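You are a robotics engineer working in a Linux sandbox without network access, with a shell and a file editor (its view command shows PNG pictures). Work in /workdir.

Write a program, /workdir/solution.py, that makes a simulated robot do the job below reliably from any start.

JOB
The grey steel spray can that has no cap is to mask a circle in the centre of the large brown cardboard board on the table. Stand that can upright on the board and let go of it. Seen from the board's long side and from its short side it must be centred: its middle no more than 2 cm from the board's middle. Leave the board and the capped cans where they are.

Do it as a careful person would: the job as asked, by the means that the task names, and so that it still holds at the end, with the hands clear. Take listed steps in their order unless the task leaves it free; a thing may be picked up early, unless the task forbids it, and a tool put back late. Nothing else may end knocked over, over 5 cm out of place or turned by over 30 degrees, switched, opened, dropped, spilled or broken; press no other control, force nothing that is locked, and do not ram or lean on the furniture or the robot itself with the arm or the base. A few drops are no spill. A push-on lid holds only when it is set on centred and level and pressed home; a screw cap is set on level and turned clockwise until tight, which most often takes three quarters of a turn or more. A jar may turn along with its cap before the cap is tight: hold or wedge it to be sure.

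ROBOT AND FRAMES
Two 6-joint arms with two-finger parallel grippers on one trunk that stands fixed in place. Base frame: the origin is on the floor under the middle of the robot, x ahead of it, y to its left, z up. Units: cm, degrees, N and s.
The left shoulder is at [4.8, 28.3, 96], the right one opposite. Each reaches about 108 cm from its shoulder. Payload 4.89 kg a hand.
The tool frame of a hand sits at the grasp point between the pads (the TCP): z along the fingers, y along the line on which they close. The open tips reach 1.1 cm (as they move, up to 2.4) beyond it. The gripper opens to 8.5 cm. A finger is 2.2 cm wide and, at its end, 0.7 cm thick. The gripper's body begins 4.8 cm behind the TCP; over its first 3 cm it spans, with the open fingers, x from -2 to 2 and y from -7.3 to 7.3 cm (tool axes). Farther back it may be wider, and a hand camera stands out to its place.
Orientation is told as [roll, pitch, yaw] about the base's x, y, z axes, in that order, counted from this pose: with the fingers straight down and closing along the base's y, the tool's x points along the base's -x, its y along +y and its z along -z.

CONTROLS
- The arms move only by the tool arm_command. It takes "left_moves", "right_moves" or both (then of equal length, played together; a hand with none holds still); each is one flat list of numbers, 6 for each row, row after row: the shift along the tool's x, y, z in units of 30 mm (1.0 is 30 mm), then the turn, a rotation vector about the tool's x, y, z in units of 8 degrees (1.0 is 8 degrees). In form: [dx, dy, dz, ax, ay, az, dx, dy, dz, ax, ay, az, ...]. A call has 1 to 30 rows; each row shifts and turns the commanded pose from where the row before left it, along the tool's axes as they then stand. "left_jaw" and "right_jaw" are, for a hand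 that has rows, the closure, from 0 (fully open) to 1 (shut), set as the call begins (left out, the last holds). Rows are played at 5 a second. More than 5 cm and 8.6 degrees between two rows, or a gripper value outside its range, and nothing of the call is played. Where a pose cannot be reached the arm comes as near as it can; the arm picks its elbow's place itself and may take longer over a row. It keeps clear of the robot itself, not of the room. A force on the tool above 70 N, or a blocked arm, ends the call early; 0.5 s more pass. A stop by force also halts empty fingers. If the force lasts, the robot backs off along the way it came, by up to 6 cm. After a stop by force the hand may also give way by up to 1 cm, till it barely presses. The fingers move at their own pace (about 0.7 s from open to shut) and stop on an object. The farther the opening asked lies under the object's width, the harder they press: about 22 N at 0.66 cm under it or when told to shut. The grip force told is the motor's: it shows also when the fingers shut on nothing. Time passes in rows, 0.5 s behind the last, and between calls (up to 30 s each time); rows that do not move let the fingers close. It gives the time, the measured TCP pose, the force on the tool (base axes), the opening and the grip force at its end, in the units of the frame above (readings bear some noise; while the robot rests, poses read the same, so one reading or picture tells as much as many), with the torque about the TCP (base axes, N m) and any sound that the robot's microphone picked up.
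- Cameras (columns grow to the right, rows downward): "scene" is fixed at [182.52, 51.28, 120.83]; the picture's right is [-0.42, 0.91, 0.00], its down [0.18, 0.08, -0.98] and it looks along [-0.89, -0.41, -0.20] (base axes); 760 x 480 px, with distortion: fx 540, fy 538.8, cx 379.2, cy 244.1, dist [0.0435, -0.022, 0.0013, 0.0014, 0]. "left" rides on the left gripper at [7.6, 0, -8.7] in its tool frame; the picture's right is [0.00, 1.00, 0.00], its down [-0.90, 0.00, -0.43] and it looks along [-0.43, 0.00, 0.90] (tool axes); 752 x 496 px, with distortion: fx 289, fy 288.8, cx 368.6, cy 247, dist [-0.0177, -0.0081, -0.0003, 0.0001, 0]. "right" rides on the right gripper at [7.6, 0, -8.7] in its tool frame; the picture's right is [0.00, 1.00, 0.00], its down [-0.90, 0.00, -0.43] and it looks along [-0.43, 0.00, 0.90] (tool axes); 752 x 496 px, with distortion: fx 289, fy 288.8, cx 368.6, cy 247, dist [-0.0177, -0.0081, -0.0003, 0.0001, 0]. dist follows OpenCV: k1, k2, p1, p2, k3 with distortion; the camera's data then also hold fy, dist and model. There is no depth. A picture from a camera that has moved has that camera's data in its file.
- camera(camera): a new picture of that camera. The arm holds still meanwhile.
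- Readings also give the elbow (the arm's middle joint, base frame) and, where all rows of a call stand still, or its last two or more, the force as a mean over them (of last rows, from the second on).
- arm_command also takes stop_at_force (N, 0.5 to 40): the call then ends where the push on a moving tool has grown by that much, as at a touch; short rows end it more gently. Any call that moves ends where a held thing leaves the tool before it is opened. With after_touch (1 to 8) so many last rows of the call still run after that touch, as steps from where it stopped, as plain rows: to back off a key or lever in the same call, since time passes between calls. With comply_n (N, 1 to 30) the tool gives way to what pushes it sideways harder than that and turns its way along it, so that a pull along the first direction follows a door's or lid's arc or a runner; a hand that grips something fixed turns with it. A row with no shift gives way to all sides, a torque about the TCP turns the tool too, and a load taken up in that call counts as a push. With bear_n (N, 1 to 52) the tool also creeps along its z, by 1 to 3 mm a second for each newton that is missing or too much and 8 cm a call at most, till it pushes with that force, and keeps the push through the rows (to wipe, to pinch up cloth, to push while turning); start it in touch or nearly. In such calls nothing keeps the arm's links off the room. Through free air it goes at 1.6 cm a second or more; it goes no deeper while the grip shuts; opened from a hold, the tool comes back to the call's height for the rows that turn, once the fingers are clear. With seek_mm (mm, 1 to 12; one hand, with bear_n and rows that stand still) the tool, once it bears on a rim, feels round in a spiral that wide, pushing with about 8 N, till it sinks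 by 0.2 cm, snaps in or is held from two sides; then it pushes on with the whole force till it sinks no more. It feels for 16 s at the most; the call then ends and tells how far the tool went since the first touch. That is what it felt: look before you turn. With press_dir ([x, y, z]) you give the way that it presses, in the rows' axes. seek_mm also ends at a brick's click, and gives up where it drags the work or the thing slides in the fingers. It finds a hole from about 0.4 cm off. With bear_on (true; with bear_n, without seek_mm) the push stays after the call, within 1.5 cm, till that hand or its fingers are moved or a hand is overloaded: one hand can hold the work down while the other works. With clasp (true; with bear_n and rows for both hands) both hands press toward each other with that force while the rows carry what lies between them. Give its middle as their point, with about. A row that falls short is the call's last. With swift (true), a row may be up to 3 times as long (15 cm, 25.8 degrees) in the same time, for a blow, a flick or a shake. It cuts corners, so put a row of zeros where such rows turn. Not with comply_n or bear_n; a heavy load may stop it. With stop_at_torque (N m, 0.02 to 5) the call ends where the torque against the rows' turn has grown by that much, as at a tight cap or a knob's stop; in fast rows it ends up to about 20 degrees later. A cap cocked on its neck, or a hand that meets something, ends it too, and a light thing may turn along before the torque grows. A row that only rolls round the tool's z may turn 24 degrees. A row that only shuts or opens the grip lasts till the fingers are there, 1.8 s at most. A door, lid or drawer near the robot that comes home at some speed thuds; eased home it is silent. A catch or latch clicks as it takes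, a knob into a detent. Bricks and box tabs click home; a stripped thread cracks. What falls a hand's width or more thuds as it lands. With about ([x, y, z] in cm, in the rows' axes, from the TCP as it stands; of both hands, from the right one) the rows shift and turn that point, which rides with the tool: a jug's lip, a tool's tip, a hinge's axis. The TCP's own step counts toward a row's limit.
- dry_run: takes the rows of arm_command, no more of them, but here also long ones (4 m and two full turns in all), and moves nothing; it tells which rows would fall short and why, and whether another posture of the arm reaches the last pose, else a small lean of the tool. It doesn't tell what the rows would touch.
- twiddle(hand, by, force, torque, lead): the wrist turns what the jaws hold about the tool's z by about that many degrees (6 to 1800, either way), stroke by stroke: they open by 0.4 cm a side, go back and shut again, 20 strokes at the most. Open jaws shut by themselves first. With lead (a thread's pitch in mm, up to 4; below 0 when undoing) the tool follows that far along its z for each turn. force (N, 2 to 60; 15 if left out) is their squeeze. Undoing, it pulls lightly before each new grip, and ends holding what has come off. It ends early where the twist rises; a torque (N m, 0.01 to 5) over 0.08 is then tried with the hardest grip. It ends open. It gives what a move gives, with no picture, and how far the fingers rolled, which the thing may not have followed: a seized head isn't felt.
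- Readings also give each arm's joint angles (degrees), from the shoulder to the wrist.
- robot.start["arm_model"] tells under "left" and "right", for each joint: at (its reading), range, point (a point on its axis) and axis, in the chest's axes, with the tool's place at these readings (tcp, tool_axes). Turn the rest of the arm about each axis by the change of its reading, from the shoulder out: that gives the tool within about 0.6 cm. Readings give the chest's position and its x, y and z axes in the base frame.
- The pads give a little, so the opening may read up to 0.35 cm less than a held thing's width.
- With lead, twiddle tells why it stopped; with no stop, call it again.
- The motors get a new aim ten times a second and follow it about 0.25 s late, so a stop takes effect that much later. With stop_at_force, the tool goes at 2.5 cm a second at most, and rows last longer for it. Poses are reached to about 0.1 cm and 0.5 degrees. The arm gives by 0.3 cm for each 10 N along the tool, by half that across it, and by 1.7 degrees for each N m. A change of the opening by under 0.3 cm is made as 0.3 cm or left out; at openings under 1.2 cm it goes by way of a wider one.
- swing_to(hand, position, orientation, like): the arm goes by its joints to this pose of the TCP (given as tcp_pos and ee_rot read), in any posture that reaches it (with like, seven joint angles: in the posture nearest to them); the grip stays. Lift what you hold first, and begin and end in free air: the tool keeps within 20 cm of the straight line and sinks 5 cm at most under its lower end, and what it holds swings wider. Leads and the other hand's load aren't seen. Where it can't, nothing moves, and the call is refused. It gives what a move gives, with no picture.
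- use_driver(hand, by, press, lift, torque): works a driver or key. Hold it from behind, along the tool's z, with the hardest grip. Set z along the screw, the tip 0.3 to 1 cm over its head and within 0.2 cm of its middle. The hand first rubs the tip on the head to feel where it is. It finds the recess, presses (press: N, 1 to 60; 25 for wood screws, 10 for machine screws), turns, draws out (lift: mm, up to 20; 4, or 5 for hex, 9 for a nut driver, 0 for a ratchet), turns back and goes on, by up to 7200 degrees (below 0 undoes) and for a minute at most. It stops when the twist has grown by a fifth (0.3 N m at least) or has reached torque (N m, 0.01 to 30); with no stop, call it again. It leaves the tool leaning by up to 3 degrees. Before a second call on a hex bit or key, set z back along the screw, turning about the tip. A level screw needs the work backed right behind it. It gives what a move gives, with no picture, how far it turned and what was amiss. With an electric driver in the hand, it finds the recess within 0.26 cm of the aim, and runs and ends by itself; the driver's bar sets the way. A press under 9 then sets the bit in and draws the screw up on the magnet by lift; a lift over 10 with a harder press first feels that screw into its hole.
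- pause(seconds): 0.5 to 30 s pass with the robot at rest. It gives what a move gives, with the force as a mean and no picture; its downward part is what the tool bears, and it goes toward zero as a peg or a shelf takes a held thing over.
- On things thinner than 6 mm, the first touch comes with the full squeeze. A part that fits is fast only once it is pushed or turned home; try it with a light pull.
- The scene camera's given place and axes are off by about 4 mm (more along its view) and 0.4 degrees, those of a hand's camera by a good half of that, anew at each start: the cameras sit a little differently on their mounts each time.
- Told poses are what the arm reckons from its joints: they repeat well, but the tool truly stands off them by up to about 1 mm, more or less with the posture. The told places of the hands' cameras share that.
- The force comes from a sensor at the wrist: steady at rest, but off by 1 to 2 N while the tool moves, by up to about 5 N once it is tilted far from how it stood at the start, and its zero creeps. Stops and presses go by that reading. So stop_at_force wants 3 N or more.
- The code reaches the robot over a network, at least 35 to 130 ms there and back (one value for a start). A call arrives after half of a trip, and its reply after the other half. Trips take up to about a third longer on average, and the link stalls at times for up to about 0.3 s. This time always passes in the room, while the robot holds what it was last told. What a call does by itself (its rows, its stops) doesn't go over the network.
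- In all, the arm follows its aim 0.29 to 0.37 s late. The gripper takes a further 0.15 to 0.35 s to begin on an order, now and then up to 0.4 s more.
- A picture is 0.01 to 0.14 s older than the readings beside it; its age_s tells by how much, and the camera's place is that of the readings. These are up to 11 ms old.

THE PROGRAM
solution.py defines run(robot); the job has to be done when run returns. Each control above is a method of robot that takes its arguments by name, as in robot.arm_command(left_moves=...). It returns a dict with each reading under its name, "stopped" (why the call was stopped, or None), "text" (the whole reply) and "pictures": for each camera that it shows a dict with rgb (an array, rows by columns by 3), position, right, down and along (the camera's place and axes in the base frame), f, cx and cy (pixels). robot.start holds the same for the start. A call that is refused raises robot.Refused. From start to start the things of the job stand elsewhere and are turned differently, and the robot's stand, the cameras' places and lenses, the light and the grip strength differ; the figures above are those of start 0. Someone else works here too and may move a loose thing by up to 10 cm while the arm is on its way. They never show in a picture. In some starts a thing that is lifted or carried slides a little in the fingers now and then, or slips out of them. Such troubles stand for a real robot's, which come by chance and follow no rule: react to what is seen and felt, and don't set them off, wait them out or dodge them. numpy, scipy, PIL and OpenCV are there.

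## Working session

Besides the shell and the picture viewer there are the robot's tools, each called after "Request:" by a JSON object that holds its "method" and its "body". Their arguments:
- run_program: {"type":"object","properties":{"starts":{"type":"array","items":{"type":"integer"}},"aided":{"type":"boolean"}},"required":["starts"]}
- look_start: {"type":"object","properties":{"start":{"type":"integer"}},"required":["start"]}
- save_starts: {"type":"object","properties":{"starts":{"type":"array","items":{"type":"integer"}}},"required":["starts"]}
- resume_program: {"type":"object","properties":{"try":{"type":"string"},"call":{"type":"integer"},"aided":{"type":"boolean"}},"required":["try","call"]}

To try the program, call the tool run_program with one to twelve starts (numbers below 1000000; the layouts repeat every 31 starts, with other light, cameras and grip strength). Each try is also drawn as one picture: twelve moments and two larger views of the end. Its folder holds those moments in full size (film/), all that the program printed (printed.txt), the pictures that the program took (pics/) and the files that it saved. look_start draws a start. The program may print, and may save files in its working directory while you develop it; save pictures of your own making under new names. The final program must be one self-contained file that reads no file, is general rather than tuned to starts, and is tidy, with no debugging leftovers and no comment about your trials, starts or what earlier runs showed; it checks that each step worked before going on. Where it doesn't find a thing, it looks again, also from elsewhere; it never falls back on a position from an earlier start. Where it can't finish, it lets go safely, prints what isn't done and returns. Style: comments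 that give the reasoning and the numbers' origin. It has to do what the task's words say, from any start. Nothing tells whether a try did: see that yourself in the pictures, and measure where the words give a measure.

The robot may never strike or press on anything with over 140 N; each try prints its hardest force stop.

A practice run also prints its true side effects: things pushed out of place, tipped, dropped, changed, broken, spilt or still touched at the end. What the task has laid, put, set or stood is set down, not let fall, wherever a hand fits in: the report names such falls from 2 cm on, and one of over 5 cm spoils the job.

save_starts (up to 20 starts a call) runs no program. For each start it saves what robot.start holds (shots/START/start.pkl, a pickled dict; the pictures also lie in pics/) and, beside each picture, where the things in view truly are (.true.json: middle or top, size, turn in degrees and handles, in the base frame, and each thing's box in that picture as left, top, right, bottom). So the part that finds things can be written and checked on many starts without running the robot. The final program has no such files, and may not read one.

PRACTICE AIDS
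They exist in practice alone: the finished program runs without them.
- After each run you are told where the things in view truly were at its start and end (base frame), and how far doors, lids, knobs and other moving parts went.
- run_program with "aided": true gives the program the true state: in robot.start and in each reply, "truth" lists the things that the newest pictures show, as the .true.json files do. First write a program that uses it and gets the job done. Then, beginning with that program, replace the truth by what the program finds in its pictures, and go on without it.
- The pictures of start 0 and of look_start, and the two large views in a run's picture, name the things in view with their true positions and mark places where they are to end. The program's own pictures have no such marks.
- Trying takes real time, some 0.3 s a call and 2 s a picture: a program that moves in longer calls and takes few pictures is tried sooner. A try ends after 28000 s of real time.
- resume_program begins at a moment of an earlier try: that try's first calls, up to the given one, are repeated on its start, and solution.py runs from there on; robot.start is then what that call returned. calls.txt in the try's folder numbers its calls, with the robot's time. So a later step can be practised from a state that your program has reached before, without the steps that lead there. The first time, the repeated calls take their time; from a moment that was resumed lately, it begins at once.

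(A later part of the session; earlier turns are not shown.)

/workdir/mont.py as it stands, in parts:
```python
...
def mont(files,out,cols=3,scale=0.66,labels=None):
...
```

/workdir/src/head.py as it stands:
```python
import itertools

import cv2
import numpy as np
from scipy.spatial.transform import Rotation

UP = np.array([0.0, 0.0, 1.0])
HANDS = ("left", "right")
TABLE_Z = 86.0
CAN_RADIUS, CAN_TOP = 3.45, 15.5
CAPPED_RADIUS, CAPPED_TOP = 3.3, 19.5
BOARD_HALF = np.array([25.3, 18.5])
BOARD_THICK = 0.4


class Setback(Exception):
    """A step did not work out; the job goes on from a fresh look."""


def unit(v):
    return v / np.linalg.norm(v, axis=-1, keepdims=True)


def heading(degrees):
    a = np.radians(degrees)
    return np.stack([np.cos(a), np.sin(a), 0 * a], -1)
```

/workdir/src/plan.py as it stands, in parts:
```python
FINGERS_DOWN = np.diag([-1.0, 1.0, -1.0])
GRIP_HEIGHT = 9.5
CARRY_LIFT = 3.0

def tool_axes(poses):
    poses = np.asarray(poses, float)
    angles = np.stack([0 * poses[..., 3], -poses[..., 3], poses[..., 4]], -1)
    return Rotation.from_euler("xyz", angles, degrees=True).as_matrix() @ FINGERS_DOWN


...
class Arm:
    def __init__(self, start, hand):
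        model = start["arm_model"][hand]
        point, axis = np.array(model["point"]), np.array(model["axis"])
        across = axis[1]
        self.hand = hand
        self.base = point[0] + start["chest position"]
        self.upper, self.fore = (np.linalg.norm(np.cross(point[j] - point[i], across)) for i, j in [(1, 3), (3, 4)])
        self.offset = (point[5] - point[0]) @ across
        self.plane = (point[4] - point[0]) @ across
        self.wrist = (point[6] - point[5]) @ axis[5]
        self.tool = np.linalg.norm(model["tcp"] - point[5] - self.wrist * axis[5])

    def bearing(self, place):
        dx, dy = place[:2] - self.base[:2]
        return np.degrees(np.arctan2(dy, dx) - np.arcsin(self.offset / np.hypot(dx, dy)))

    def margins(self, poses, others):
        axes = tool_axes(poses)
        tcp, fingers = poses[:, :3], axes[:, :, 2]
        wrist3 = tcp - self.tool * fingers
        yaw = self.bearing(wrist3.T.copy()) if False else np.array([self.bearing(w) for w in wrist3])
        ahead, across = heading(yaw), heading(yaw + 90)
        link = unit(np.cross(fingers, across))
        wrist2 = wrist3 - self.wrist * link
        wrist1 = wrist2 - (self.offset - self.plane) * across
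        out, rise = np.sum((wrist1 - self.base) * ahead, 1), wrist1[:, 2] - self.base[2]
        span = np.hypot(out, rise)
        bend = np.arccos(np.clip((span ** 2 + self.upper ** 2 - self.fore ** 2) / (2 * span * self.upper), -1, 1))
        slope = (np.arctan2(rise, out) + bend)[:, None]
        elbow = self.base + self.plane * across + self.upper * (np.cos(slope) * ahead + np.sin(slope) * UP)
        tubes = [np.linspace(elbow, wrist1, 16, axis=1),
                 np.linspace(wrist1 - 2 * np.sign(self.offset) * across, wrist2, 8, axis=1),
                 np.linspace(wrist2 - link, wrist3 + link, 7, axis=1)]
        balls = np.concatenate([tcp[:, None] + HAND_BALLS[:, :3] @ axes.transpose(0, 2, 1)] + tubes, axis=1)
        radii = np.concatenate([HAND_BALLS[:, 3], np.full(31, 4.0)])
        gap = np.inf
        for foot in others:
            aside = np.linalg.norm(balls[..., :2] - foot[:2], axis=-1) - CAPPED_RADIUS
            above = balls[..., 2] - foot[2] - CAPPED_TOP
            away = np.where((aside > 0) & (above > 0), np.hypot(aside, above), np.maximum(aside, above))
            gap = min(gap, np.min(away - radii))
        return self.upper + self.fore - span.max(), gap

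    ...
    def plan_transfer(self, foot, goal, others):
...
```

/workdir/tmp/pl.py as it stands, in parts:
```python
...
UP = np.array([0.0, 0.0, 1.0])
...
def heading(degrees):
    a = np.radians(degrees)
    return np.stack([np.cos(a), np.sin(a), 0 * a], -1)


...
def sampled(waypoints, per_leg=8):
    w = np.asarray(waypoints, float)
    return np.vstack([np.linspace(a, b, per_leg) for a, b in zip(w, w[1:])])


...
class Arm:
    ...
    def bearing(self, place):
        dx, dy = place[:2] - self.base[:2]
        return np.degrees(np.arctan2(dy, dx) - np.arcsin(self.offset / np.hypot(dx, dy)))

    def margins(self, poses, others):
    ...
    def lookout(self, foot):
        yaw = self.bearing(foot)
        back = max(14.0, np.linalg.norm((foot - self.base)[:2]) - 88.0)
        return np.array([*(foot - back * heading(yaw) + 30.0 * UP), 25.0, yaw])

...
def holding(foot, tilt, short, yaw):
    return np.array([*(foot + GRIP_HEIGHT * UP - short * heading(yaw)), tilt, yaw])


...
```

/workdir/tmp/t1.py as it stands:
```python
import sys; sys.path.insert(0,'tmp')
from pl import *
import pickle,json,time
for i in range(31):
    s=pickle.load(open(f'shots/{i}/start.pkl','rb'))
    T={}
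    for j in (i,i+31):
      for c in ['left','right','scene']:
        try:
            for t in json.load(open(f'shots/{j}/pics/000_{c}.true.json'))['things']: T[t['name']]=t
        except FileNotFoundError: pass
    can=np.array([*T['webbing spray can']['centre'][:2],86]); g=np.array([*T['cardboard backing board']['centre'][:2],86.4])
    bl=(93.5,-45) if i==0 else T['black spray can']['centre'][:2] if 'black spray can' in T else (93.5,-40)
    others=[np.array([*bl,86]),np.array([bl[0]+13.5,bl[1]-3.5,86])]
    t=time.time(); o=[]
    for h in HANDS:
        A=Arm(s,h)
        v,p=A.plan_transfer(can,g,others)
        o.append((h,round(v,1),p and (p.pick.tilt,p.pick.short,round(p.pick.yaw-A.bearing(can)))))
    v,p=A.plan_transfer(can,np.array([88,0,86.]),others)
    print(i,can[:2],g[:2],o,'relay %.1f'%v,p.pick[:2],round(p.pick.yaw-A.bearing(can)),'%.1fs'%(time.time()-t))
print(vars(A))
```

```bash
cd /workdir; cat > tmp/t2.py <<'E'
import sys; sys.path.insert(0,'tmp')
from pl import *
import pickle
s=pickle.load(open(f'shots/0/start.pkl','rb'))
A=Arm(s,'right'); print(vars(A))
foot=np.array([110.4,-37.4,86]); others=[np.array([93.5,-45,86]),np.array([107,-48.5,86])]
for tilt in (50,55,60,65,70):
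  for turn in range(-30,1,5):
    yaw=A.bearing(foot)+turn
    g=holding(foot,tilt,1.0,yaw)
    o=[A.margins(sampled([g,g]),others)]
    for back in (6,2,0):
        p=holding(foot+10*UP-back*heading(yaw),tilt,1.0,yaw)
        o.append(A.margins(sampled([A.lookout(foot),p,g]),others))
    print(tilt,turn,np.round(o,1).tolist())
E
python3 tmp/t2.py
```

```text
{'hand': 'right', 'base': array([  6.  , -42.01,  95.99]), 'upper': np.float64(42.50373506660003), 'fore': np.float64(39.19760234435703), 'offset': np.float64(13.404642000000006), 'plane': np.float64(0.697218000000003), 'wrist': np.float64(-9.995107999999998), 'tool': np.float64(24.206084179379044)}
50 -30 [[-16.7, 3.6], [-16.7, 3.6], [-18.1, 3.6], [-19.5, 3.6]]
50 -25 [[-15.4, 3.4], [-15.9, 3.4], [-16.7, 3.4], [-18.2, 3.4]]
50 -20 [[-14.3, 3.2], [-15.9, 3.2], [-15.9, 3.2], [-17.1, 3.2]]
50 -15 [[-13.3, 2.6], [-15.9, 2.6], [-15.9, 2.6], [-16.2, 2.6]]
50 -10 [[-12.6, 2.2], [-15.9, 2.2], [-15.9, 2.2], [-15.9, 2.2]]
50 -5 [[-12.0, 1.7], [-15.9, 1.7], [-15.9, 1.7], [-15.9, 1.7]]
50 0 [[-11.6, 1.1], [-15.9, 1.1], [-15.9, 1.1], [-15.9, 1.1]]
55 -30 [[-15.0, 3.6], [-15.9, 3.6], [-16.3, 3.6], [-17.6, 3.6]]
55 -25 [[-13.6, 3.4], [-15.9, 3.4], [-15.9, 3.4], [-16.3, 3.4]]
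55 -20 [[-12.3, 3.2], [-15.9, 3.2], [-15.9, 3.2], [-15.9, 3.2]]
55 -15 [[-11.3, 2.7], [-15.9, 2.5], [-15.9, 2.7], [-15.9, 2.7]]
55 -10 [[-10.5, 2.2], [-15.9, 1.8], [-15.9, 2.2], [-15.9, 2.2]]
55 -5 [[-9.8, 1.8], [-15.9, 1.3], [-15.9, 1.8], [-15.9, 1.8]]
55 0 [[-9.4, 1.3], [-15.9, 1.0], [-15.9, 1.3], [-15.9, 1.3]]
60 -30 [[-13.3, 3.6], [-15.9, 3.6], [-15.9, 3.6], [-15.9, 3.6]]
60 -25 [[-11.7, 3.4], [-15.9, 3.4], [-15.9, 3.4], [-15.9, 3.4]]
60 -20 [[-10.4, 3.2], [-15.9, 3.2], [-15.9, 3.2], [-15.9, 3.2]]
60 -15 [[-9.3, 2.8], [-15.9, 2.4], [-15.9, 2.8], [-15.9, 2.8]]
60 -10 [[-8.4, 2.3], [-15.9, 1.6], [-15.9, 2.3], [-15.9, 2.3]]
60 -5 [[-7.7, 1.8], [-15.9, 0.9], [-15.9, 1.8], [-15.9, 1.8]]
60 0 [[-7.3, 1.3], [-15.9, 0.5], [-15.9, 1.3], [-15.9, 1.3]]
65 -30 [[-11.6, 3.6], [-15.9, 3.6], [-15.9, 3.6], [-15.9, 3.6]]
65 -25 [[-9.9, 3.4], [-15.9, 3.4], [-15.9, 3.4], [-15.9, 3.4]]
65 -20 [[-8.5, 3.2], [-15.9, 3.2], [-15.9, 3.2], [-15.9, 3.2]]
65 -15 [[-7.4, 2.9], [-15.9, 2.2], [-15.9, 2.9], [-15.9, 2.9]]
65 -10 [[-6.4, 2.4], [-15.9, 1.4], [-15.9, 2.4], [-15.9, 2.4]]
65 -5 [[-5.7, 1.9], [-15.9, 0.7], [-15.9, 1.9], [-15.9, 1.9]]
65 0 [[-5.3, 1.4], [-15.9, 0.2], [-15.9, 1.4], [-15.9, 1.4]]
70 -30 [[-9.9, 3.6], [-15.9, 3.6], [-15.9, 3.6], [-15.9, 3.6]]
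70 -25 [[-8.2, 3.4], [-15.9, 3.4], [-15.9, 3.4], [-15.9, 3.4]]
70 -20 [[-6.8, 3.2], [-15.9, 3.2], [-15.9, 3.2], [-15.9, 3.2]]
70 -15 [[-5.5, 3.0], [-15.9, 2.2], [-15.9, 3.0], [-15.9, 3.0]]
70 -10 [[-4.6, 2.4], [-15.9, 1.2], [-15.9, 2.4], [-15.9, 2.4]]
70 -5 [[-3.8, 1.9], [-15.9, 0.3], [-15.9, 1.9], [-15.9, 1.9]]
70 0 [[-3.4, 1.4], [-15.9, -0.3], [-15.9, 1.4], [-15.9, 1.4]]
```

```bash
cd /workdir; python3 - <<'E'
s=open('src/plan.py').read()
s=s.replace('''        self.wrist = (point[6] - point[5]) @ axis[5]
        self.tool = np.linalg.norm(model["tcp"] - point[5] - self.wrist * axis[5])
''','''        self.wrist = abs((point[6] - point[5]) @ axis[5])
        self.tool = abs((model["tcp"] - point[5]) @ axis[6])
''').replace('''self.bearing(wrist3.T.copy()) if False else np.array([self.bearing(w) for w in wrist3])''','self.bearing(wrist3)').replace('dx, dy = place[:2] - self.base[:2]','dx, dy, _ = (place - self.base).T')
open('src/plan.py','w').write(s)
E
cat src/head.py src/plan.py > tmp/pl.py; python3 tmp/t2.py | sed -n '16,36p'; python3 tmp/t1.py | sed 's/np.float64//g'
```

```text
60 -30 [[0.5, 0.9], [0.5, 0.9], [0.5, 0.9], [-0.6, 0.9]]
60 -25 [[1.5, 0.9], [1.5, 0.9], [1.5, 0.9], [0.5, 0.9]]
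60 -20 [[2.5, 1.3], [2.5, 1.3], [2.5, 1.3], [1.4, 1.3]]
60 -15 [[3.3, 1.9], [3.3, 1.9], [3.3, 1.9], [2.3, 1.9]]
60 -10 [[4.0, 2.3], [4.0, 1.6], [4.0, 2.3], [3.0, 2.3]]
60 -5 [[4.6, 1.8], [4.1, 0.9], [4.1, 1.8], [3.5, 1.8]]
60 0 [[5.0, 1.3], [4.1, 0.5], [4.1, 1.3], [3.9, 1.3]]
65 -30 [[0.4, 1.2], [0.4, 1.2], [0.4, 1.2], [-0.3, 1.2]]
65 -25 [[1.5, 1.1], [1.5, 1.1], [1.5, 1.1], [0.8, 1.1]]
65 -20 [[2.6, 1.4], [2.6, 1.4], [2.6, 1.4], [1.8, 1.4]]
65 -15 [[3.5, 2.0], [3.5, 2.0], [3.5, 2.0], [2.7, 2.0]]
65 -10 [[4.2, 2.4], [4.1, 1.4], [4.1, 2.4], [3.5, 2.4]]
65 -5 [[4.8, 1.9], [4.1, 0.7], [4.1, 1.9], [4.1, 1.9]]
65 0 [[5.2, 1.4], [4.1, 0.2], [4.1, 1.4], [4.1, 1.4]]
70 -30 [[0.1, 1.3], [0.1, 1.3], [0.1, 1.3], [-0.4, 1.3]]
70 -25 [[1.3, 1.2], [1.3, 1.2], [1.3, 1.2], [0.8, 1.2]]
70 -20 [[2.4, 1.4], [2.4, 1.4], [2.4, 1.4], [1.9, 1.4]]
70 -15 [[3.3, 1.9], [3.3, 1.9], [3.3, 1.9], [2.9, 1.9]]
70 -10 [[4.1, 2.4], [4.1, 1.2], [4.1, 2.4], [3.7, 2.4]]
70 -5 [[4.8, 1.9], [4.1, 0.3], [4.1, 1.9], [4.1, 1.9]]
70 0 [[5.2, 1.4], [4.1, -0.3], [4.1, 1.4], [4.1, 1.4]]
0 [110.4 -37.4] [83.6 34.9] [('left', -inf, None), ('right', (2.4), (65, 1.0, -10))] relay 2.6 (55, 0.6) -10 0.7s
1 [ 82.5 -37.5] [82.3 26.5] [('left', -inf, None), ('right', (6.4), (50, 0.6, 0))] relay 6.4 (50, 0.6) 0 0.6s
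2 [ 76.2 -42.3] [101.   13.2] [('left', -inf, None), ('right', -inf, None)] relay 6.4 (50, 0.6) 0 0.6s
3 [ 79.3 -25.7] [102.9  24.2] [('left', 6.4, (50, 0.6, 0)), ('right', -inf, None)] relay 6.4 (50, 0.6) 0 0.6s
4 [ 84.7 -27.6] [102.   12.1] [('left', (6.1), (60, 0.6, 0)), ('right', -inf, None)] relay 6.4 (50, 0.6) 0 0.7s
5 [ 71.7 -18.2] [97.5 19.7] [('left', 6.4, (50, 0.6, 0)), ('right', -inf, None)] relay 6.4 (50, 0.6) 0 0.6s
6 [107.2 -22.9] [92.4 13.4] [('left', -inf, None), ('right', (6.3), (50, 0.6, 0))] relay 6.4 (50, 0.6) 0 0.7s
7 [ 88.9 -16.7] [98.5 30.9] [('left', 6.4, (50, 0.6, 0)), ('right', -inf, None)] relay 6.4 (50, 0.6) 0 0.7s
8 [77.3 -9.1] [101.8  17.6] [('left', 6.4, (50, 0.6, 0)), ('right', -inf, None)] relay 6.4 (50, 0.6) 0 0.7s
9 [ 68.3 -36.7] [94.2  8.4] [('left', 6.4, (50, 0.6, 0)), ('right', 6.4, (50, 0.6, 0))] relay 6.4 (50, 0.6) 0 0.7s
10 [103.3 -21.5] [77.4 14.1] [('left', -inf, None), ('right', 5.9, (50, 0.6, -30))] relay 5.9 (50, 0.6) -30 0.6s
11 [94.1 -8.3] [89.7 23.7] [('left', 6.4, (50, 0.6, 0)), ('right', (5.5), (65, 0.6, 0))] relay 6.4 (50, 0.6) 0 0.8s
12 [ 79.8 -15.5] [78.6 32.5] [('left', 6.4, (50, 0.6, 0)), ('right', (6.3), (50, 0.6, 0))] relay 6.4 (50, 0.6) 0 0.7s
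13 [101.8 -15. ] [94.9 17.9] [('left', -inf, None), ('right', (5.1), (65, 0.6, 0))] relay 6.4 (50, 0.6) 0 0.7s
14 [70.  -3.3] [90.  35.6] [('left', 6.4, (50, 0.6, 0)), ('right', -inf, None)] relay 6.4 (50, 0.6) 0 0.7s
15 [ 73.2 -35.4] [84.7 29.7] [('left', 6.4, (50, 0.6, 0)), ('right', (5.5), (65, 0.6, 0))] relay 6.4 (50, 0.6) 0 0.7s
16 [ 97.1 -20.7] [90.4 22.9] [('left', -inf, None), ('right', (5.5), (65, 0.6, 0))] relay 6.4 (50, 0.6) 0 0.7s
17 [ 93.  -21.4] [105.9  15.7] [('left', (4.9), (65, 0.6, -5)), ('right', -inf, None)] relay 6.4 (50, 0.6) 0 0.7s
18 [ 89.1 -19.4] [84.6 18.5] [('left', 6.4, (50, 0.6, 0)), ('right', 6.4, (50, 0.6, 0))] relay 6.4 (50, 0.6) 0 0.7s
19 [ 82.3 -17.5] [100.   36.3] [('left', 6.4, (50, 0.6, 0)), ('right', -inf, None)] relay 6.4 (50, 0.6) 0 0.7s
20 [ 71.2 -32.2] [105.7  30.2] [('left', 6.4, (50, 0.6, 0)), ('right', -inf, None)] relay 6.4 (50, 0.6) 0 0.6s
21 [ 79.4 -16.9] [101.7  20.9] [('left', 6.4, (50, 0.6, 0)), ('right', -inf, None)] relay 6.4 (50, 0.6) 0 0.7s
22 [81.4 -6.8] [105.2  33.6] [('left', 6.4, (50, 0.6, 0)), ('right', -inf, None)] relay 6.4 (50, 0.6) 0 0.6s
23 [ 74.7 -35.8] [111.   28.5] [('left', (5.8), (65, 0.6, 0)), ('right', -inf, None)] relay 6.4 (50, 0.6) 0 0.7s
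24 [ 84.7 -13. ] [87.1 25.3] [('left', 6.4, (50, 0.6, 0)), ('right', (6.0), (60, 0.6, 0))] relay 6.4 (50, 0.6) 0 0.7s
25 [ 77.  -31.4] [105.3  15.9] [('left', (6.4), (50, 0.6, 0)), ('right', -inf, None)] relay 6.4 (50, 0.6) 0 0.7s
26 [ 70.3 -26.5] [87.7 30.5] [('left', 6.4, (50, 0.6, 0)), ('right', (3.9), (65, 1.0, 0))] relay 6.4 (50, 0.6) 0 0.7s
27 [ 89.1 -25.8] [91.4 20.8] [('left', (5.1), (65, 0.6, -5)), ('right', (5.7), (65, 0.6, 0))] relay 6.4 (50, 0.6) 0 0.8s
28 [ 71.3 -24.7] [88.9 30.6] [('left', 6.4, (50, 0.6, 0)), ('right', -inf, None)] relay 6.4 (50, 0.6) 0 0.7s
29 [ 76.6 -33.4] [100.4  24.4] [('left', 6.4, (50, 0.6, 0)), ('right', -inf, None)] relay 6.4 (50, 0.6) 0 0.7s
30 [ 65.9 -27.6] [78.1  1. ] [('left', 6.4, (50, 0.6, 0)), ('right', 6.4, (50, 0.6, 0))] relay 6.4 (50, 0.6) 0 0.7s
{'hand': 'right', 'base': array([  5.99, -42.  ,  95.99]), 'upper': (42.500529706204006), 'fore': (39.20145081151289), 'offset': (13.400923000000002), 'plane': (0.7010639999999967), 'wrist': (10.000988999999997), 'tool': (24.211541)}
```

```bash
cd /workdir; cat > src/aided.py <<'E'
import json
SURVEY = {"left": np.array([60, 24, 140, 18, -12.]), "right": np.array([62, -26, 136, 22, 8.])}
ASIDE = {"left": np.array([58, 56, 134, 22, -35.]), "right": np.array([58, -56, 134, 22, 35.])}
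OTHER = {"left": "right", "right": "left"}

class Job:
    def __init__(self, robot):
        self.robot = robot; self.now = robot.start; self.T = {}; self.log = []
        self.arms = {h: Arm(robot.start, h) for h in HANDS}

    def pose(self, hand):
        R = Rotation.from_euler("xyz", self.now[hand + "_ee_rot"], degrees=True).as_matrix() @ FINGERS_DOWN
        return np.array(self.now[hand + "_tcp_pos"]), R

    def rows(self, hand, way, step):
        at, axes = self.pose(hand); rows = []
        for pose in way:
            turn = Rotation.from_matrix(axes.T @ tool_axes(pose)).as_rotvec()
            count = int(np.ceil(max(np.linalg.norm(pose[:3] - at) / step, np.degrees(np.linalg.norm(turn)) / 6, 1e-6)))
            for _ in range(count):
                rows.append([*(axes.T @ (pose[:3] - at) / count / 3), *(np.degrees(turn) / count / 8)])
                axes = axes @ Rotation.from_rotvec(turn / count).as_matrix()
            at = pose[:3]
        return rows

    def move(self, ways, step=4.0, **options):
        rows = {h: self.rows(h, w, step) for h, w in ways.items()}
        count = max(map(len, rows.values()))
        for r in rows.values(): r += [[0] * 6] * (count - len(r))
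        for i in range(0, count, 30):
            self.now = self.robot.arm_command(**{h + "_moves": np.ravel(r[i:i + 30]).tolist() for h, r in rows.items()}, **options)
            if self.now["stopped"]: break
        for h, w in ways.items():
            print('move', h, self.now['time'], np.round(w[-1], 1), 'err', np.round(self.pose(h)[0] - w[-1][:3], 2), 'F', self.now[h + '_force'], 'w', self.now[h + '_gripper_width'], self.now[h + '_grasp_force'], self.now['stopped'], self.now.get('sound'))
        if self.now['stopped']: print(self.now['text'])
        return self.now["stopped"]

    def jaw(self, hand, closure):
        self.now = self.robot.arm_command(**{hand + "_moves": [0] * 6 * 5, hand + "_jaw": closure})
        print('jaw', closure, self.now[hand + '_gripper_width'], self.now[hand + '_grasp_force'], self.now[hand + '_force'], self.now['stopped'])

    def look(self, stage, cams):
        for c in cams:
            self.now = self.robot.camera(camera=c)
            caps = []
            for t in self.now['truth']:
                if t['name'] == 'spray can cap': caps.append(t)
                else: self.T[t['name']] = t
            for t in caps: self.T['cap%d' % (t['yaw'] < -92)] = t
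            self.log.append(dict(stage=stage, cam=c, T=dict(self.T), now={k: v for k, v in self.now.items() if k not in ('pictures', 'truth', 'text')}))
        json.dump(self.log, open('log.json', 'w'))
        can = self.T['webbing spray can']; b = self.T['cardboard backing board']
        print('LOOK', stage, self.now['time'], can['centre'], can['tilt'], b['centre'], [t['centre'] for k, t in self.T.items() if k[:3] == 'cap'])
        self.tilt = can['tilt']
        return (np.array([*can['centre'][:2], can['foot_top_z'][0]]), np.array([*b['centre'][:2], 86.4]),
                [np.array([*t['centre'][:2], 86]) for k, t in self.T.items() if k[:3] == 'cap'])

    def transfer(self, t, foot, goal, others):
        h = t.arm.hand; o = OTHER[h]
        self.move({h: [t.pick.way[0]], o: [ASIDE[o]]})
        for stage, k in (('lookout', 1), ('pre', 2)):
            f, _, _ = self.look(stage + h, [h, o] if k == 1 else [h])
            if np.linalg.norm(f - foot) > 0.5:
                self.move({h: [t.pick.way[0]]}); raise Setback('moved')
            self.move({h: [t.pick.way[k]]}, step=3 if k == 1 else 1.5)
        self.look('grasp' + h, [h])
        self.jaw(h, 0.4)
        self.look('gripped' + h, [h])
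        if self.move({h: [t.carry[0]]}, step=1) or self.move({h: t.carry[1:]}, step=2):
            self.look('slipped' + h, [h, o, 'scene'])
            self.jaw(h, 0)
            p = self.pose(h)[0]; y = self.now[h + '_ee_rot'][2]
            self.move({h: [np.array([*(p + 12 * UP - 5 * heading(y)), t.pick.tilt, y])]}, step=2)
            raise Setback('slip')
        self.look('held' + h, [h, o, 'scene'])
        self.move({h: [t.place.way[2] - [0, 0, 1.0, 0, 0]]}, step=0.15, stop_at_force=4)
        self.look('down' + h, [h])
        self.jaw(h, 0)
        self.move({h: [t.place.way[1]]}, step=2)
        self.look('after' + h, [h])
        self.move({h: [t.place.way[0]]})

def run(robot):
    job = Job(robot)
    job.move({h: [np.array([*job.pose(h)[0][:2], 125, 0, 0])] for h in HANDS})
    for attempt in range(5):
        job.move({h: [SURVEY[h]] for h in HANDS})
        foot, goal, others = job.look('survey', ['left', 'right', 'scene'])
        if np.linalg.norm((foot - goal)[:2]) < 1 or job.tilt > 10: return
        v, t = max((a.plan_transfer(foot, goal, others) for a in job.arms.values()), key=lambda x: x[0])
        if t is None:
            goal = np.array([80, -20, 86.]); v, t = job.arms['right'].plan_transfer(foot, goal, others)
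        print('plan', v, t.arm.hand, t.pick[:3], t.place[:3])
        try: job.transfer(t, foot, goal, others)
        except Setback as e: print('setback', e)
E
cat src/head.py src/plan.py src/aided.py > solution.py
```

```text
(no output)
```

Request:
{"method": "run_program", "body": {"starts": [0,2,23], "aided": true}}

```text
start 0: the program crashed; ended at 5 s after 5 calls; force stops 0; side effects: none; picture: runs/004_start0/film.png
truly, at the start (base frame, cm): webbing spray can middle [110.4, -37.4, 92.9], turned -124.0 degrees; cardboard backing board middle [83.6, 34.9, 86.2], turned -28.0 degrees
truly, at the end (base frame, cm): webbing spray can middle [110.4, -37.4, 92.9], turned -124.0 degrees; cardboard backing board middle [83.6, 34.9, 86.2], turned -28.0 degrees
move left 1.6 [ 50.3  24.7 125.    0.    0. ] err [-0.01  0.02  0.05] F [0.2, -0.3, -0.3] w 8.53 0.0 None None
move right 1.6 [ 38.5 -62.  125.    0.    0. ] err [-0.01  0.1  -0.1 ] F [0.5, -0.9, -0.8] w 8.53 0.1 None None
move left 4.7 [ 60.  24. 140.  18. -12.] err [ 0.    0.05 -0.05] F [0.0, 0.2, -0.5] w 8.53 0.1 None None
move right 4.7 [ 62. -26. 136.  22.   8.] err [-0.02 -0.05  0.21] F [0.1, 0.2, 0.7] w 8.53 0.1 None None
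Traceback (most recent call last):
  File "solution.py", line 236, in run
    foot, goal, others = job.look('survey', ['left', 'right', 'scene'])
                         ~~~~~~~~^^^^^^^^^^^^^^^^^^^^^^^^^^^^^^^^^^^^^^
  File "solution.py", line 201, in look
    print('LOOK', stage, self.now['time'], can['centre'], can['tilt'], b['centre'], [t['centre'] for k, t in self.T.items() if k[:3] == 'cap'])
                         ~~~~~~~~^^^^^^^^
KeyError: 'time'

start 2: the program crashed; ended at 4 s after 5 calls; force stops 0; side effects: none; picture: runs/004_start2/film.png
truly, at the start (base frame, cm): webbing spray can middle [76.2, -42.3, 92.9], turned 82.0 degrees; cardboard backing board middle [101.0, 13.2, 86.2], turned -107.0 degrees; spray nozzle middle [76.2, -42.3, 100.8], slid to -0.0 (shut 0.0, open 0.3); spray can cap middle [98.5, -45.0, 103.4], turned -80.0 degrees; black spray can middle [98.5, -45.0, 94.3], turned -80.0 degrees
truly, at the end (base frame, cm): webbing spray can middle [76.2, -42.3, 92.9], turned 82.0 degrees; cardboard backing board middle [101.0, 13.2, 86.2], turned -107.0 degrees; spray nozzle middle [76.2, -42.3, 100.8], slid to -0.0 (shut 0.0, open 0.3)
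truly, parts that move: spray nozzle slides from 0 (shut) to 3 (open) mm: -0 at the start, -0 to -0 on the way, -0 at the end
move left 1.6 [ 54.6  12.6 125.    0.    0. ] err [-0.01  0.02  0.  ] F [0.9, -0.2, -0.4] w 8.52 0.1 None None
move right 1.6 [ 63.4 -33.6 125.    0.    0. ] err [ 0.05  0.03 -0.02] F [0.4, 0.2, -0.3] w 8.52 0.1 None None
move left 3.3 [ 60.  24. 140.  18. -12.] err [0.02 0.04 0.  ] F [-0.6, -0.7, -0.8] w 8.52 0.1 None None
move right 3.3 [ 62. -26. 136.  22.   8.] err [-0.03 -0.04  0.06] F [-1.1, 0.1, -0.5] w 8.52 0.1 None None
Traceback (most recent call last):
  File "solution.py", line 236, in run
    foot, goal, others = job.look('survey', ['left', 'right', 'scene'])
                         ~~~~~~~~^^^^^^^^^^^^^^^^^^^^^^^^^^^^^^^^^^^^^^
  File "solution.py", line 201, in look
    print('LOOK', stage, self.now['time'], can['centre'], can['tilt'], b['centre'], [t['centre'] for k, t in self.T.items() if k[:3] == 'cap'])
                         ~~~~~~~~^^^^^^^^
KeyError: 'time'

start 23: the program crashed; ended at 4 s after 5 calls; force stops 0; side effects: none; picture: runs/004_start23/film.png
truly, at the start (base frame, cm): webbing spray can middle [74.7, -35.8, 92.9], turned -35.0 degrees; cardboard backing board middle [111.0, 28.5, 86.2], turned -14.0 degrees; spray nozzle middle [74.7, -35.8, 100.8], slid to -0.0 (shut 0.0, open 0.3)
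truly, at the end (base frame, cm): webbing spray can middle [74.7, -35.8, 92.9], turned -35.0 degrees; cardboard backing board middle [111.0, 28.5, 86.2], turned -14.0 degrees; spray nozzle middle [74.7, -35.8, 100.8], slid to -0.0 (shut 0.0, open 0.3)
truly, parts that move: spray nozzle slides from 0 (shut) to 3 (open) mm: -0 at the start, -0 to -0 on the way, -0 at the end
move left 1.4 [ 51.5  22.1 125.    0.    0. ] err [-0.07  0.   -0.07] F [-0.2, -0.1, -0.3] w 8.51 0.1 None None
move right 1.4 [ 55.8 -28.  125.    0.    0. ] err [-0.02  0.01  0.01] F [0.4, -0.1, 0.0] w 8.51 0.1 None None
move left 3.1 [ 60.  24. 140.  18. -12.] err [0.07 0.03 0.03] F [0.1, 0.5, 0.3] w 8.51 0.0 None None
move right 3.1 [ 62. -26. 136.  22.   8.] err [ 0.01 -0.01  0.  ] F [0.7, -0.5, -0.6] w 8.51 0.2 None None
Traceback (most recent call last):
  File "solution.py", line 236, in run
    foot, goal, others = job.look('survey', ['left', 'right', 'scene'])
                         ~~~~~~~~^^^^^^^^^^^^^^^^^^^^^^^^^^^^^^^^^^^^^^
  File "solution.py", line 201, in look
    print('LOOK', stage, self.now['time'], can['centre'], can['tilt'], b['centre'], [t['centre'] for k, t in self.T.items() if k[:3] == 'cap'])
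                         ~~~~~~~~^^^^^^^^
KeyError: 'time'
```

```bash
cd /workdir; python3 - <<'E'
s=open('src/aided.py').read()
s=s.replace("self.now = self.robot.camera(camera=c)","q = self.robot.camera(camera=c)").replace("for t in self.now['truth']","for t in q['truth']")
s=s.replace("import json\n","import json\ndef print(*a):\n    with open('dbg.txt','a') as f: f.write(' '.join(map(str,a))+'\\n')\n")
open('src/aided.py','w').write(s)
E
cat src/head.py src/plan.py src/aided.py > solution.py
```

```text
(no output)
```

Request:
{"method": "run_program", "body": {"starts": [0,2,23], "aided": true}}

```text
start 0: the program ran to its end; ended at 41 s after 30 calls; force stops 0; side effects: none; picture: runs/005_start0/film.png
truly, at the start (base frame, cm): webbing spray can middle [110.4, -37.4, 92.9], turned -124.0 degrees; cardboard backing board middle [83.6, 34.9, 86.2], turned -28.0 degrees
truly, at the end (base frame, cm): webbing spray can middle [83.7, 35.2, 93.3], turned -74.0 degrees; cardboard backing board middle [83.6, 34.9, 86.2], turned -28.0 degrees
truly, parts that move: spray nozzle slides from 0 (shut) to 3 (open) mm: -0 at the start, -0 to -0 on the way, -0 at the end

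start 2: the program crashed; ended at 64 s after 53 calls; force stops 0; side effects: backing board was pushed out of place; picture: runs/005_start2/film.png
truly, at the start (base frame, cm): webbing spray can middle [76.2, -42.3, 92.9], turned 82.0 degrees; cardboard backing board middle [101.0, 13.2, 86.2], turned -107.0 degrees; spray nozzle middle [76.2, -42.3, 100.8], slid to -0.0 (shut 0.0, open 0.3); spray can cap middle [98.5, -45.0, 103.4], turned -80.0 degrees; black spray can middle [98.5, -45.0, 94.3], turned -80.0 degrees
truly, at the end (base frame, cm): webbing spray can middle [100.7, 13.2, 92.9], turned 127.0 degrees; cardboard backing board middle [115.7, 38.3, 86.2], turned -111.0 degrees
truly, parts that move: spray nozzle slides from 0 (shut) to 3 (open) mm: -0 at the start, -0 to -0 on the way, -0 at the end
Traceback (most recent call last):
  File "solution.py", line 243, in run
    print('plan', v, t.arm.hand, t.pick[:3], t.place[:3])
                     ^^^^^
AttributeError: 'NoneType' object has no attribute 'arm'

start 23: the program ran to its end; ended at 39 s after 30 calls; force stops 0; side effects: none; picture: runs/005_start23/film.png
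truly, at the start (base frame, cm): webbing spray can middle [74.7, -35.8, 92.9], turned -35.0 degrees; cardboard backing board middle [111.0, 28.5, 86.2], turned -14.0 degrees; spray nozzle middle [74.7, -35.8, 100.8], slid to -0.0 (shut 0.0, open 0.3)
truly, at the end (base frame, cm): webbing spray can middle [111.1, 28.5, 93.3], turned 4.0 degrees; cardboard backing board middle [111.0, 28.5, 86.2], turned -14.0 degrees
truly, parts that move: spray nozzle slides from 0 (shut) to 3 (open) mm: -0 at the start, -0 to -0 on the way, -0 at the end
```

```bash
cd /workdir; cat runs/005_start0/dbg.txt | cut -c1-170; grep -h -E "LOOK|plan|setb" runs/005_start2*/dbg.txt | cut -c1-110
```

```text
move left 1.6 [ 50.3  24.7 125.    0.    0. ] err [-0.01  0.02  0.01] F [0.1, -0.6, -0.1] w 8.53 0.0 None None
move right 1.6 [ 38.5 -62.  125.    0.    0. ] err [ 0.01  0.08 -0.04] F [0.8, -0.9, -0.7] w 8.53 0.1 None None
move left 4.7 [ 60.  24. 140.  18. -12.] err [0.04 0.   0.02] F [0.3, -0.1, -1.0] w 8.53 0.1 None None
move right 4.7 [ 62. -26. 136.  22.   8.] err [-0.04  0.01  0.09] F [-0.1, 0.3, 0.7] w 8.53 0.1 None None
LOOK survey 4.7 [110.4, -37.4, 92.9] 0 [83.6, 34.9, 86.2] []
plan 3.8667309447649627 right (65, 1.0, np.float64(-4.841374534012998)) (65, 1.0, np.float64(42.696756426387026))
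move right 8.1 [ 94.  -36.  116.   25.   -4.8] err [ 0.02  0.01 -0.1 ] F [1.1, -0.4, 0.6] w 8.53 0.0 None None
move left 8.1 [ 58.  56. 134.  22. -35.] err [ 0.    0.02 -0.05] F [-0.7, 0.0, 0.1] w 8.53 0.0 None None
LOOK lookoutright 8.1 [110.4, -37.4, 92.9] 0 [83.6, 34.9, 86.2] [[93.5, -45.0, 103.4], [107.0, -48.5, 103.4]]
move right 10.3 [103.4 -36.8 105.5  65.   -4.8] err [-0.05  0.01  0.16] F [1.1, -0.3, 3.8] w 8.53 0.1 None None
LOOK preright 10.3 [110.4, -37.4, 92.9] 0 [83.6, 34.9, 86.2] [[93.5, -45.0, 103.4], [107.0, -48.5, 103.4]]
move right 12.7 [109.4 -37.3  95.5  65.   -4.8] err [-0.04 -0.02 -0.09] F [1.1, 0.2, 3.8] w 8.53 0.0 None None
LOOK graspright 12.7 [110.4, -37.4, 92.9] 0 [83.6, 34.9, 86.2] [[93.5, -45.0, 103.4], [107.0, -48.5, 103.4]]
jaw 0.4 6.85 21.5 [1.5, 0.1, 4.1] None
LOOK grippedright 14.9 [110.4, -37.3, 92.9] 0 [83.6, 34.9, 86.2] [[93.5, -45.0, 103.4], [107.0, -48.5, 103.4]]
move right 16.6 [109.4 -37.3  98.5  65.   -4.8] err [ 0.04  0.02 -0.07] F [1.2, -0.1, 0.4] w 6.85 21.9 None None
move right 27.1 [82.9 34.2 98.5 65.  42.7] err [ 0.11  0.07 -0.24] F [-0.6, 0.3, 0.9] w 6.8 22.0 None None
LOOK heldright 27.1 [83.7, 35.2, 95.0] 0 [83.6, 34.9, 86.2] [[93.5, -45.0, 103.4], [107.0, -48.5, 103.4]]
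move right 30.9 [82.9 34.2 94.9 65.  42.7] err [0.07 0.07 1.66] F [-0.4, 0.4, 4.9] w 6.8 21.5 stopped in row 15 (right hand): the force on the tool changed by as much as 
time: 30.9
left_tcp_pos: [57.98, 56.01, 133.97]
left_ee_rot: [0.0, -22.1, -35.1]
left_force: [-0.3, 0.6, -0.7]
left_ft_torque: [-0.14, -0.04, -0.01]
left_gripper_width: 8.53
left_grasp_force: 0.0
left_joint angles: [-39.4, 1.7, 0.0, 62.8, 70.8, 68.7, -73.3]
left_elbow: [7.4, 42.29, 138.5]
right_tcp_pos: [82.94, 34.29, 96.56]
right_ee_rot: [-0.3, -64.9, 43.0]
right_force: [-0.4, 0.4, 4.9]
right_ft_torque: [-0.36, 0.46, -0.2]
right_gripper_width: 6.8
right_grasp_force: 21.5
right_joint angles: [36.4, 82.5, 0.0, 13.0, 160.3, 84.4, -2.8]
right_elbow: [39.5, -16.4, 101.6]
right joints allow a turn about the tool's z of: [170.0, -170.0]
chest position: [-0.0, -0.01, 95.99]
chest axes: [[1.0, 0.0, 0.0], [0.0, 1.0, 0.0], [0.0, 0.0, 1.0]]
stopped in row 15 (right hand): the force on the tool changed by as much as was asked; the commanded pose now lies on the row's line, as far along as the tool got
LOOK downright 30.9 [83.6, 35.2, 93.3] 0 [83.6, 34.9, 86.2] [[93.5, -45.0, 103.4], [107.0, -48.5, 103.4]]
jaw 0 8.53 0.0 [-1.0, 0.0, 4.2] None
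move right 35.0 [ 78.5  30.2 105.9  65.   42.7] err [ 0.02 -0.04  0.  ] F [-0.5, 0.9, 3.3] w 8.53 0.2 None None
LOOK afterright 35.0 [83.7, 35.2, 93.3] 0 [83.6, 34.9, 86.2] [[93.5, -45.0, 103.4], [107.0, -48.5, 103.4]]
move right 37.3 [ 66.8  21.9 116.4  25.   37.7] err [-0.1  -0.03  0.01] F [0.7, 0.4, 0.8] w 8.53 0.1 None None
move left 40.7 [ 60.  24. 140.  18. -12.] err [ 0.04 -0.03  0.03] F [-0.7, 0.0, -0.9] w 8.53 0.0 None None
move right 40.7 [ 62. -26. 136.  22.   8.] err [ 0.21  0.02 -0.07] F [0.3, 1.1, 0.6] w 8.53 0.1 None None
LOOK survey 40.7 [83.7, 35.2, 93.3] 0 [83.6, 34.9, 86.2] [[93.5, -45.0, 103.4], [107.0, -48.5, 103.4]]
LOOK survey 3.3 [76.2, -42.3, 92.9] 0 [101.0, 13.2, 86.2] []
plan 6.4 right (50, 0.6, np.float64(-11.261258977328291)) (50, 0.6, np.float64(6.550227610755457))
LOOK lookoutright 6.8 [76.2, -42.3, 92.9] 0 [101.0, 13.2, 86.2] [[98.5, -45.0, 103.4]]
LOOK preright 8.8 [76.2, -42.3, 92.9] 0 [101.0, 13.2, 86.2] [[98.5, -45.0, 103.4], [112.0, -48.5, 103.4]]
LOOK graspright 11.3 [76.2, -42.3, 92.9] 0 [101.0, 13.2, 86.2] [[98.5, -45.0, 103.4], [112.0, -48.5, 103.4]]
LOOK grippedright 13.7 [76.2, -42.4, 92.9] 0 [101.0, 13.2, 86.2] [[98.5, -45.0, 103.4], [112.0, -48.5, 103.4]]
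LOOK heldright 20.8 [79.9, -20.0, 95.8] 0 [101.0, 13.2, 86.2] [[98.5, -45.0, 103.4], [112.0, -48.5, 103.4]]
LOOK downright 26.6 [80.1, -20.0, 92.9] 0 [101.0, 13.2, 86.2] [[98.5, -45.0, 103.4], [112.0, -48.5, 103.4]]
LOOK afterright 30.8 [80.1, -20.0, 92.9] 0 [101.0, 13.2, 86.2] [[98.5, -45.0, 103.4], [112.0, -48.5, 103.4]]
LOOK survey 35.6 [80.1, -20.0, 92.9] 0 [101.0, 13.2, 86.2] [[98.5, -45.0, 103.4], [112.0, -48.5, 103.4]]
plan 6.4 left (50, 0.6, np.float64(-31.95413100648582)) (50, 0.6, np.float64(-9.115557917173337))
LOOK lookoutleft 39.5 [80.1, -20.0, 92.9] 0 [101.0, 13.2, 86.2] [[98.5, -45.0, 103.4], [112.0, -48.5, 103.4]]
LOOK preleft 41.6 [80.1, -20.0, 92.9] 0 [101.0, 13.2, 86.2] [[98.5, -45.0, 103.4], [112.0, -48.5, 103.4]]
LOOK graspleft 44.1 [80.1, -20.0, 92.9] 0 [101.0, 13.2, 86.2] [[98.5, -45.0, 103.4], [112.0, -48.5, 103.4]]
LOOK grippedleft 46.4 [80.2, -20.0, 92.9] 0 [101.0, 13.2, 86.2] [[98.5, -45.0, 103.4], [112.0, -48.5, 103.4]]
LOOK heldleft 53.3 [100.7, 13.2, 92.9] 0 [115.7, 38.2, 86.2] [[98.5, -45.0, 103.4], [112.0, -48.5, 103.4]]
LOOK downleft 55.0 [100.7, 13.2, 92.9] 0 [115.7, 38.3, 86.2] [[98.5, -45.0, 103.4], [112.0, -48.5, 103.4]]
LOOK afterleft 59.0 [100.7, 13.2, 92.9] 0 [115.7, 38.3, 86.2] [[98.5, -45.0, 103.4], [112.0, -48.5, 103.4]]
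LOOK survey 63.7 [100.7, 13.2, 92.9] 0 [115.7, 38.3, 86.2] [[98.5, -45.0, 103.4], [112.0, -48.5, 103.4]]
LOOK survey 3.1 [74.7, -35.8, 92.9] 0 [111.0, 28.5, 86.2] []
plan 5.778544892650598 left (65, 0.6, np.float64(-41.143269227006336)) (65, 0.6, np.float64(-5.062551696864995
LOOK lookoutleft 7.4 [74.7, -35.8, 92.9] 0 [111.0, 28.5, 86.2] [[98.5, -40.0, 103.4]]
LOOK preleft 9.9 [74.7, -35.8, 92.9] 0 [111.0, 28.5, 86.2] [[98.5, -40.0, 103.4], [112.0, -43.5, 103.4]]
LOOK graspleft 12.4 [74.7, -35.8, 92.9] 0 [111.0, 28.5, 86.2] [[98.5, -40.0, 103.4], [112.0, -43.5, 103.4]]
LOOK grippedleft 14.9 [74.7, -35.8, 92.9] 0 [111.0, 28.5, 86.2] [[98.5, -40.0, 103.4], [112.0, -43.5, 103.4]]
LOOK heldleft 27.2 [111.1, 28.5, 93.3] 0 [111.0, 28.5, 86.2] [[98.5, -40.0, 103.4], [112.0, -43.5, 103.4]]
LOOK downleft 29.0 [111.1, 28.5, 93.3] 0 [111.0, 28.5, 86.2] [[98.5, -40.0, 103.4], [112.0, -43.5, 103.4]]
LOOK afterleft 33.1 [111.1, 28.5, 93.3] 0 [111.0, 28.5, 86.2] [[98.5, -40.0, 103.4], [112.0, -43.5, 103.4]]
LOOK survey 38.4 [111.1, 28.5, 93.3] 0 [111.0, 28.5, 86.2] [[98.5, -40.0, 103.4], [112.0, -43.5, 103.4]]
```

```bash
cd /workdir; grep -A9 -h "grippedleft" runs/005_start2/dbg.txt runs/005_start23/dbg.txt| cut -c1-150 | grep -E "^move"; cat > data.py <<'E'
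import json,glob,cv2,numpy as np,os
def load(run,rgb=True):
    log=json.load(open(run+'/log.json'))
    fs=[f for f in sorted(glob.glob(run+'/pics/*.png')) if not os.path.basename(f).startswith('000_')]
    for e,f in zip(log,fs):
        assert e['cam'] in f
        c=json.load(open(f[:-4]+'.json')); c={k:np.array(v) if isinstance(v,list) else v for k,v in c.items()}
        if rgb: c['rgb']=cv2.imread(f)[...,::-1].copy()
        e['pic']=c; e['file']=f
    return log
E
python3 - <<'E'
from data import *; from mont import mont
L=load('runs/005_start2'); L=[e for e in L if e['stage'].endswith('left')]
L=[e for e in L if e['stage'] in('lookoutleft','preleft','grippedleft','heldleft') and not(e['stage']=='lookoutleft' and e['cam']=='right')]
mont([e['file'] for e in L],'tmp/a.png',cols=3,scale=.8,labels=[e['stage']+' '+e['cam'] for e in L])
E
```

```text
move left 47.9 [ 79.6 -19.7  98.5  50.  -32. ] err [ 0.05  0.05 -0.04] F [-1.1, -0.1, -4.9] w 6.84 31.9 None None
move left 53.3 [100.4  13.3  98.5  50.   -9.1] err [-0.14 -0.04  0.16] F [-2.3, -2.7, 0.9] w 6.79 32.1 None None
move left 55.0 [100.4  13.3  94.9  50.   -9.1] err [-0.09 -0.01  3.76] F [-1.2, -1.9, -1.9] w 6.79 31.7 stopped in row 3 (left hand): the force on the
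move left 16.6 [ 74.2 -35.4  98.5  65.  -41.1] err [ 0.01 -0.03 -0.11] F [0.2, 0.2, -1.9] w 6.81 27.4 None None
move left 27.2 [110.4  28.6  98.5  65.   -5.1] err [ 0.09 -0.04  0.41] F [0.5, 0.5, 2.7] w 6.81 28.1 None None
move left 29.0 [110.4  28.6  94.9  65.   -5.1] err [ 0.09 -0.03  4.  ] F [1.2, 1.7, 3.7] w 6.81 27.3 stopped in row 4 (left hand): the force on the to
```

View /workdir/tmp/a.png

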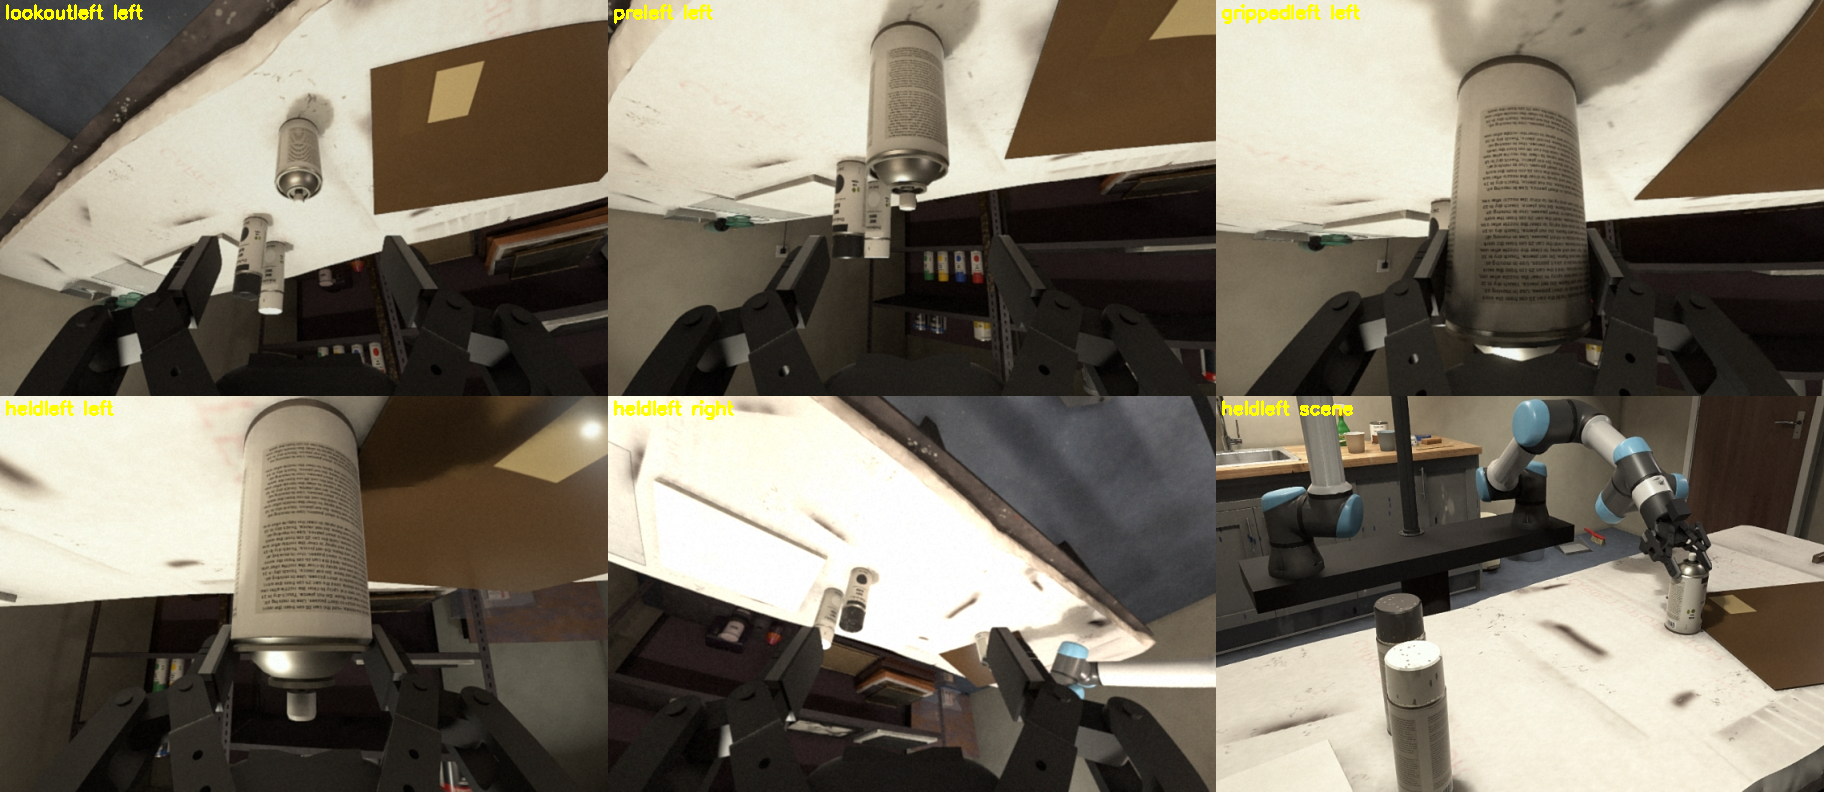

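```bash
cd /workdir; python3 - <<'E'
s=open('src/aided.py').read()
s=s.replace("""        if self.move({h: [t.carry[0]]}, step=1) or self.move({h: t.carry[1:]}, step=2):
""","""        bad = False
        legs = [t.carry[0]]
        for p in t.carry[1:]:
            if np.linalg.norm((p - legs[-1])[:3]) > 6 or p is t.carry[-1]: legs.append(p)
        legs[-1] = t.carry[-1]
        for k, p in enumerate(legs):
            bad = self.move({h: [p]}, step=2)
            c = [x for x in self.now['truth'] if x['name'] == 'webbing spray can'][0]
            print('LEG', self.now['time'], np.round(np.array(c['centre']) - self.pose(h)[0], 1), c['tilt'], 'z', c['foot_top_z'][0], self.now[h + '_force'], self.now[h + '_gripper_width'], self.now[h + '_grasp_force'], bad)
            if bad: break
            if k % 3 == 2: self.look('leg' + h, [h])
        if bad:
""")
open('src/aided.py','w').write(s)
s=open('src/plan.py').read().replace('CARRY_LIFT = 3.0','CARRY_LIFT = 4.5')
open('src/plan.py','w').write(s)
E
cat src/head.py src/plan.py src/aided.py > solution.py
```

```text
(no output)
```

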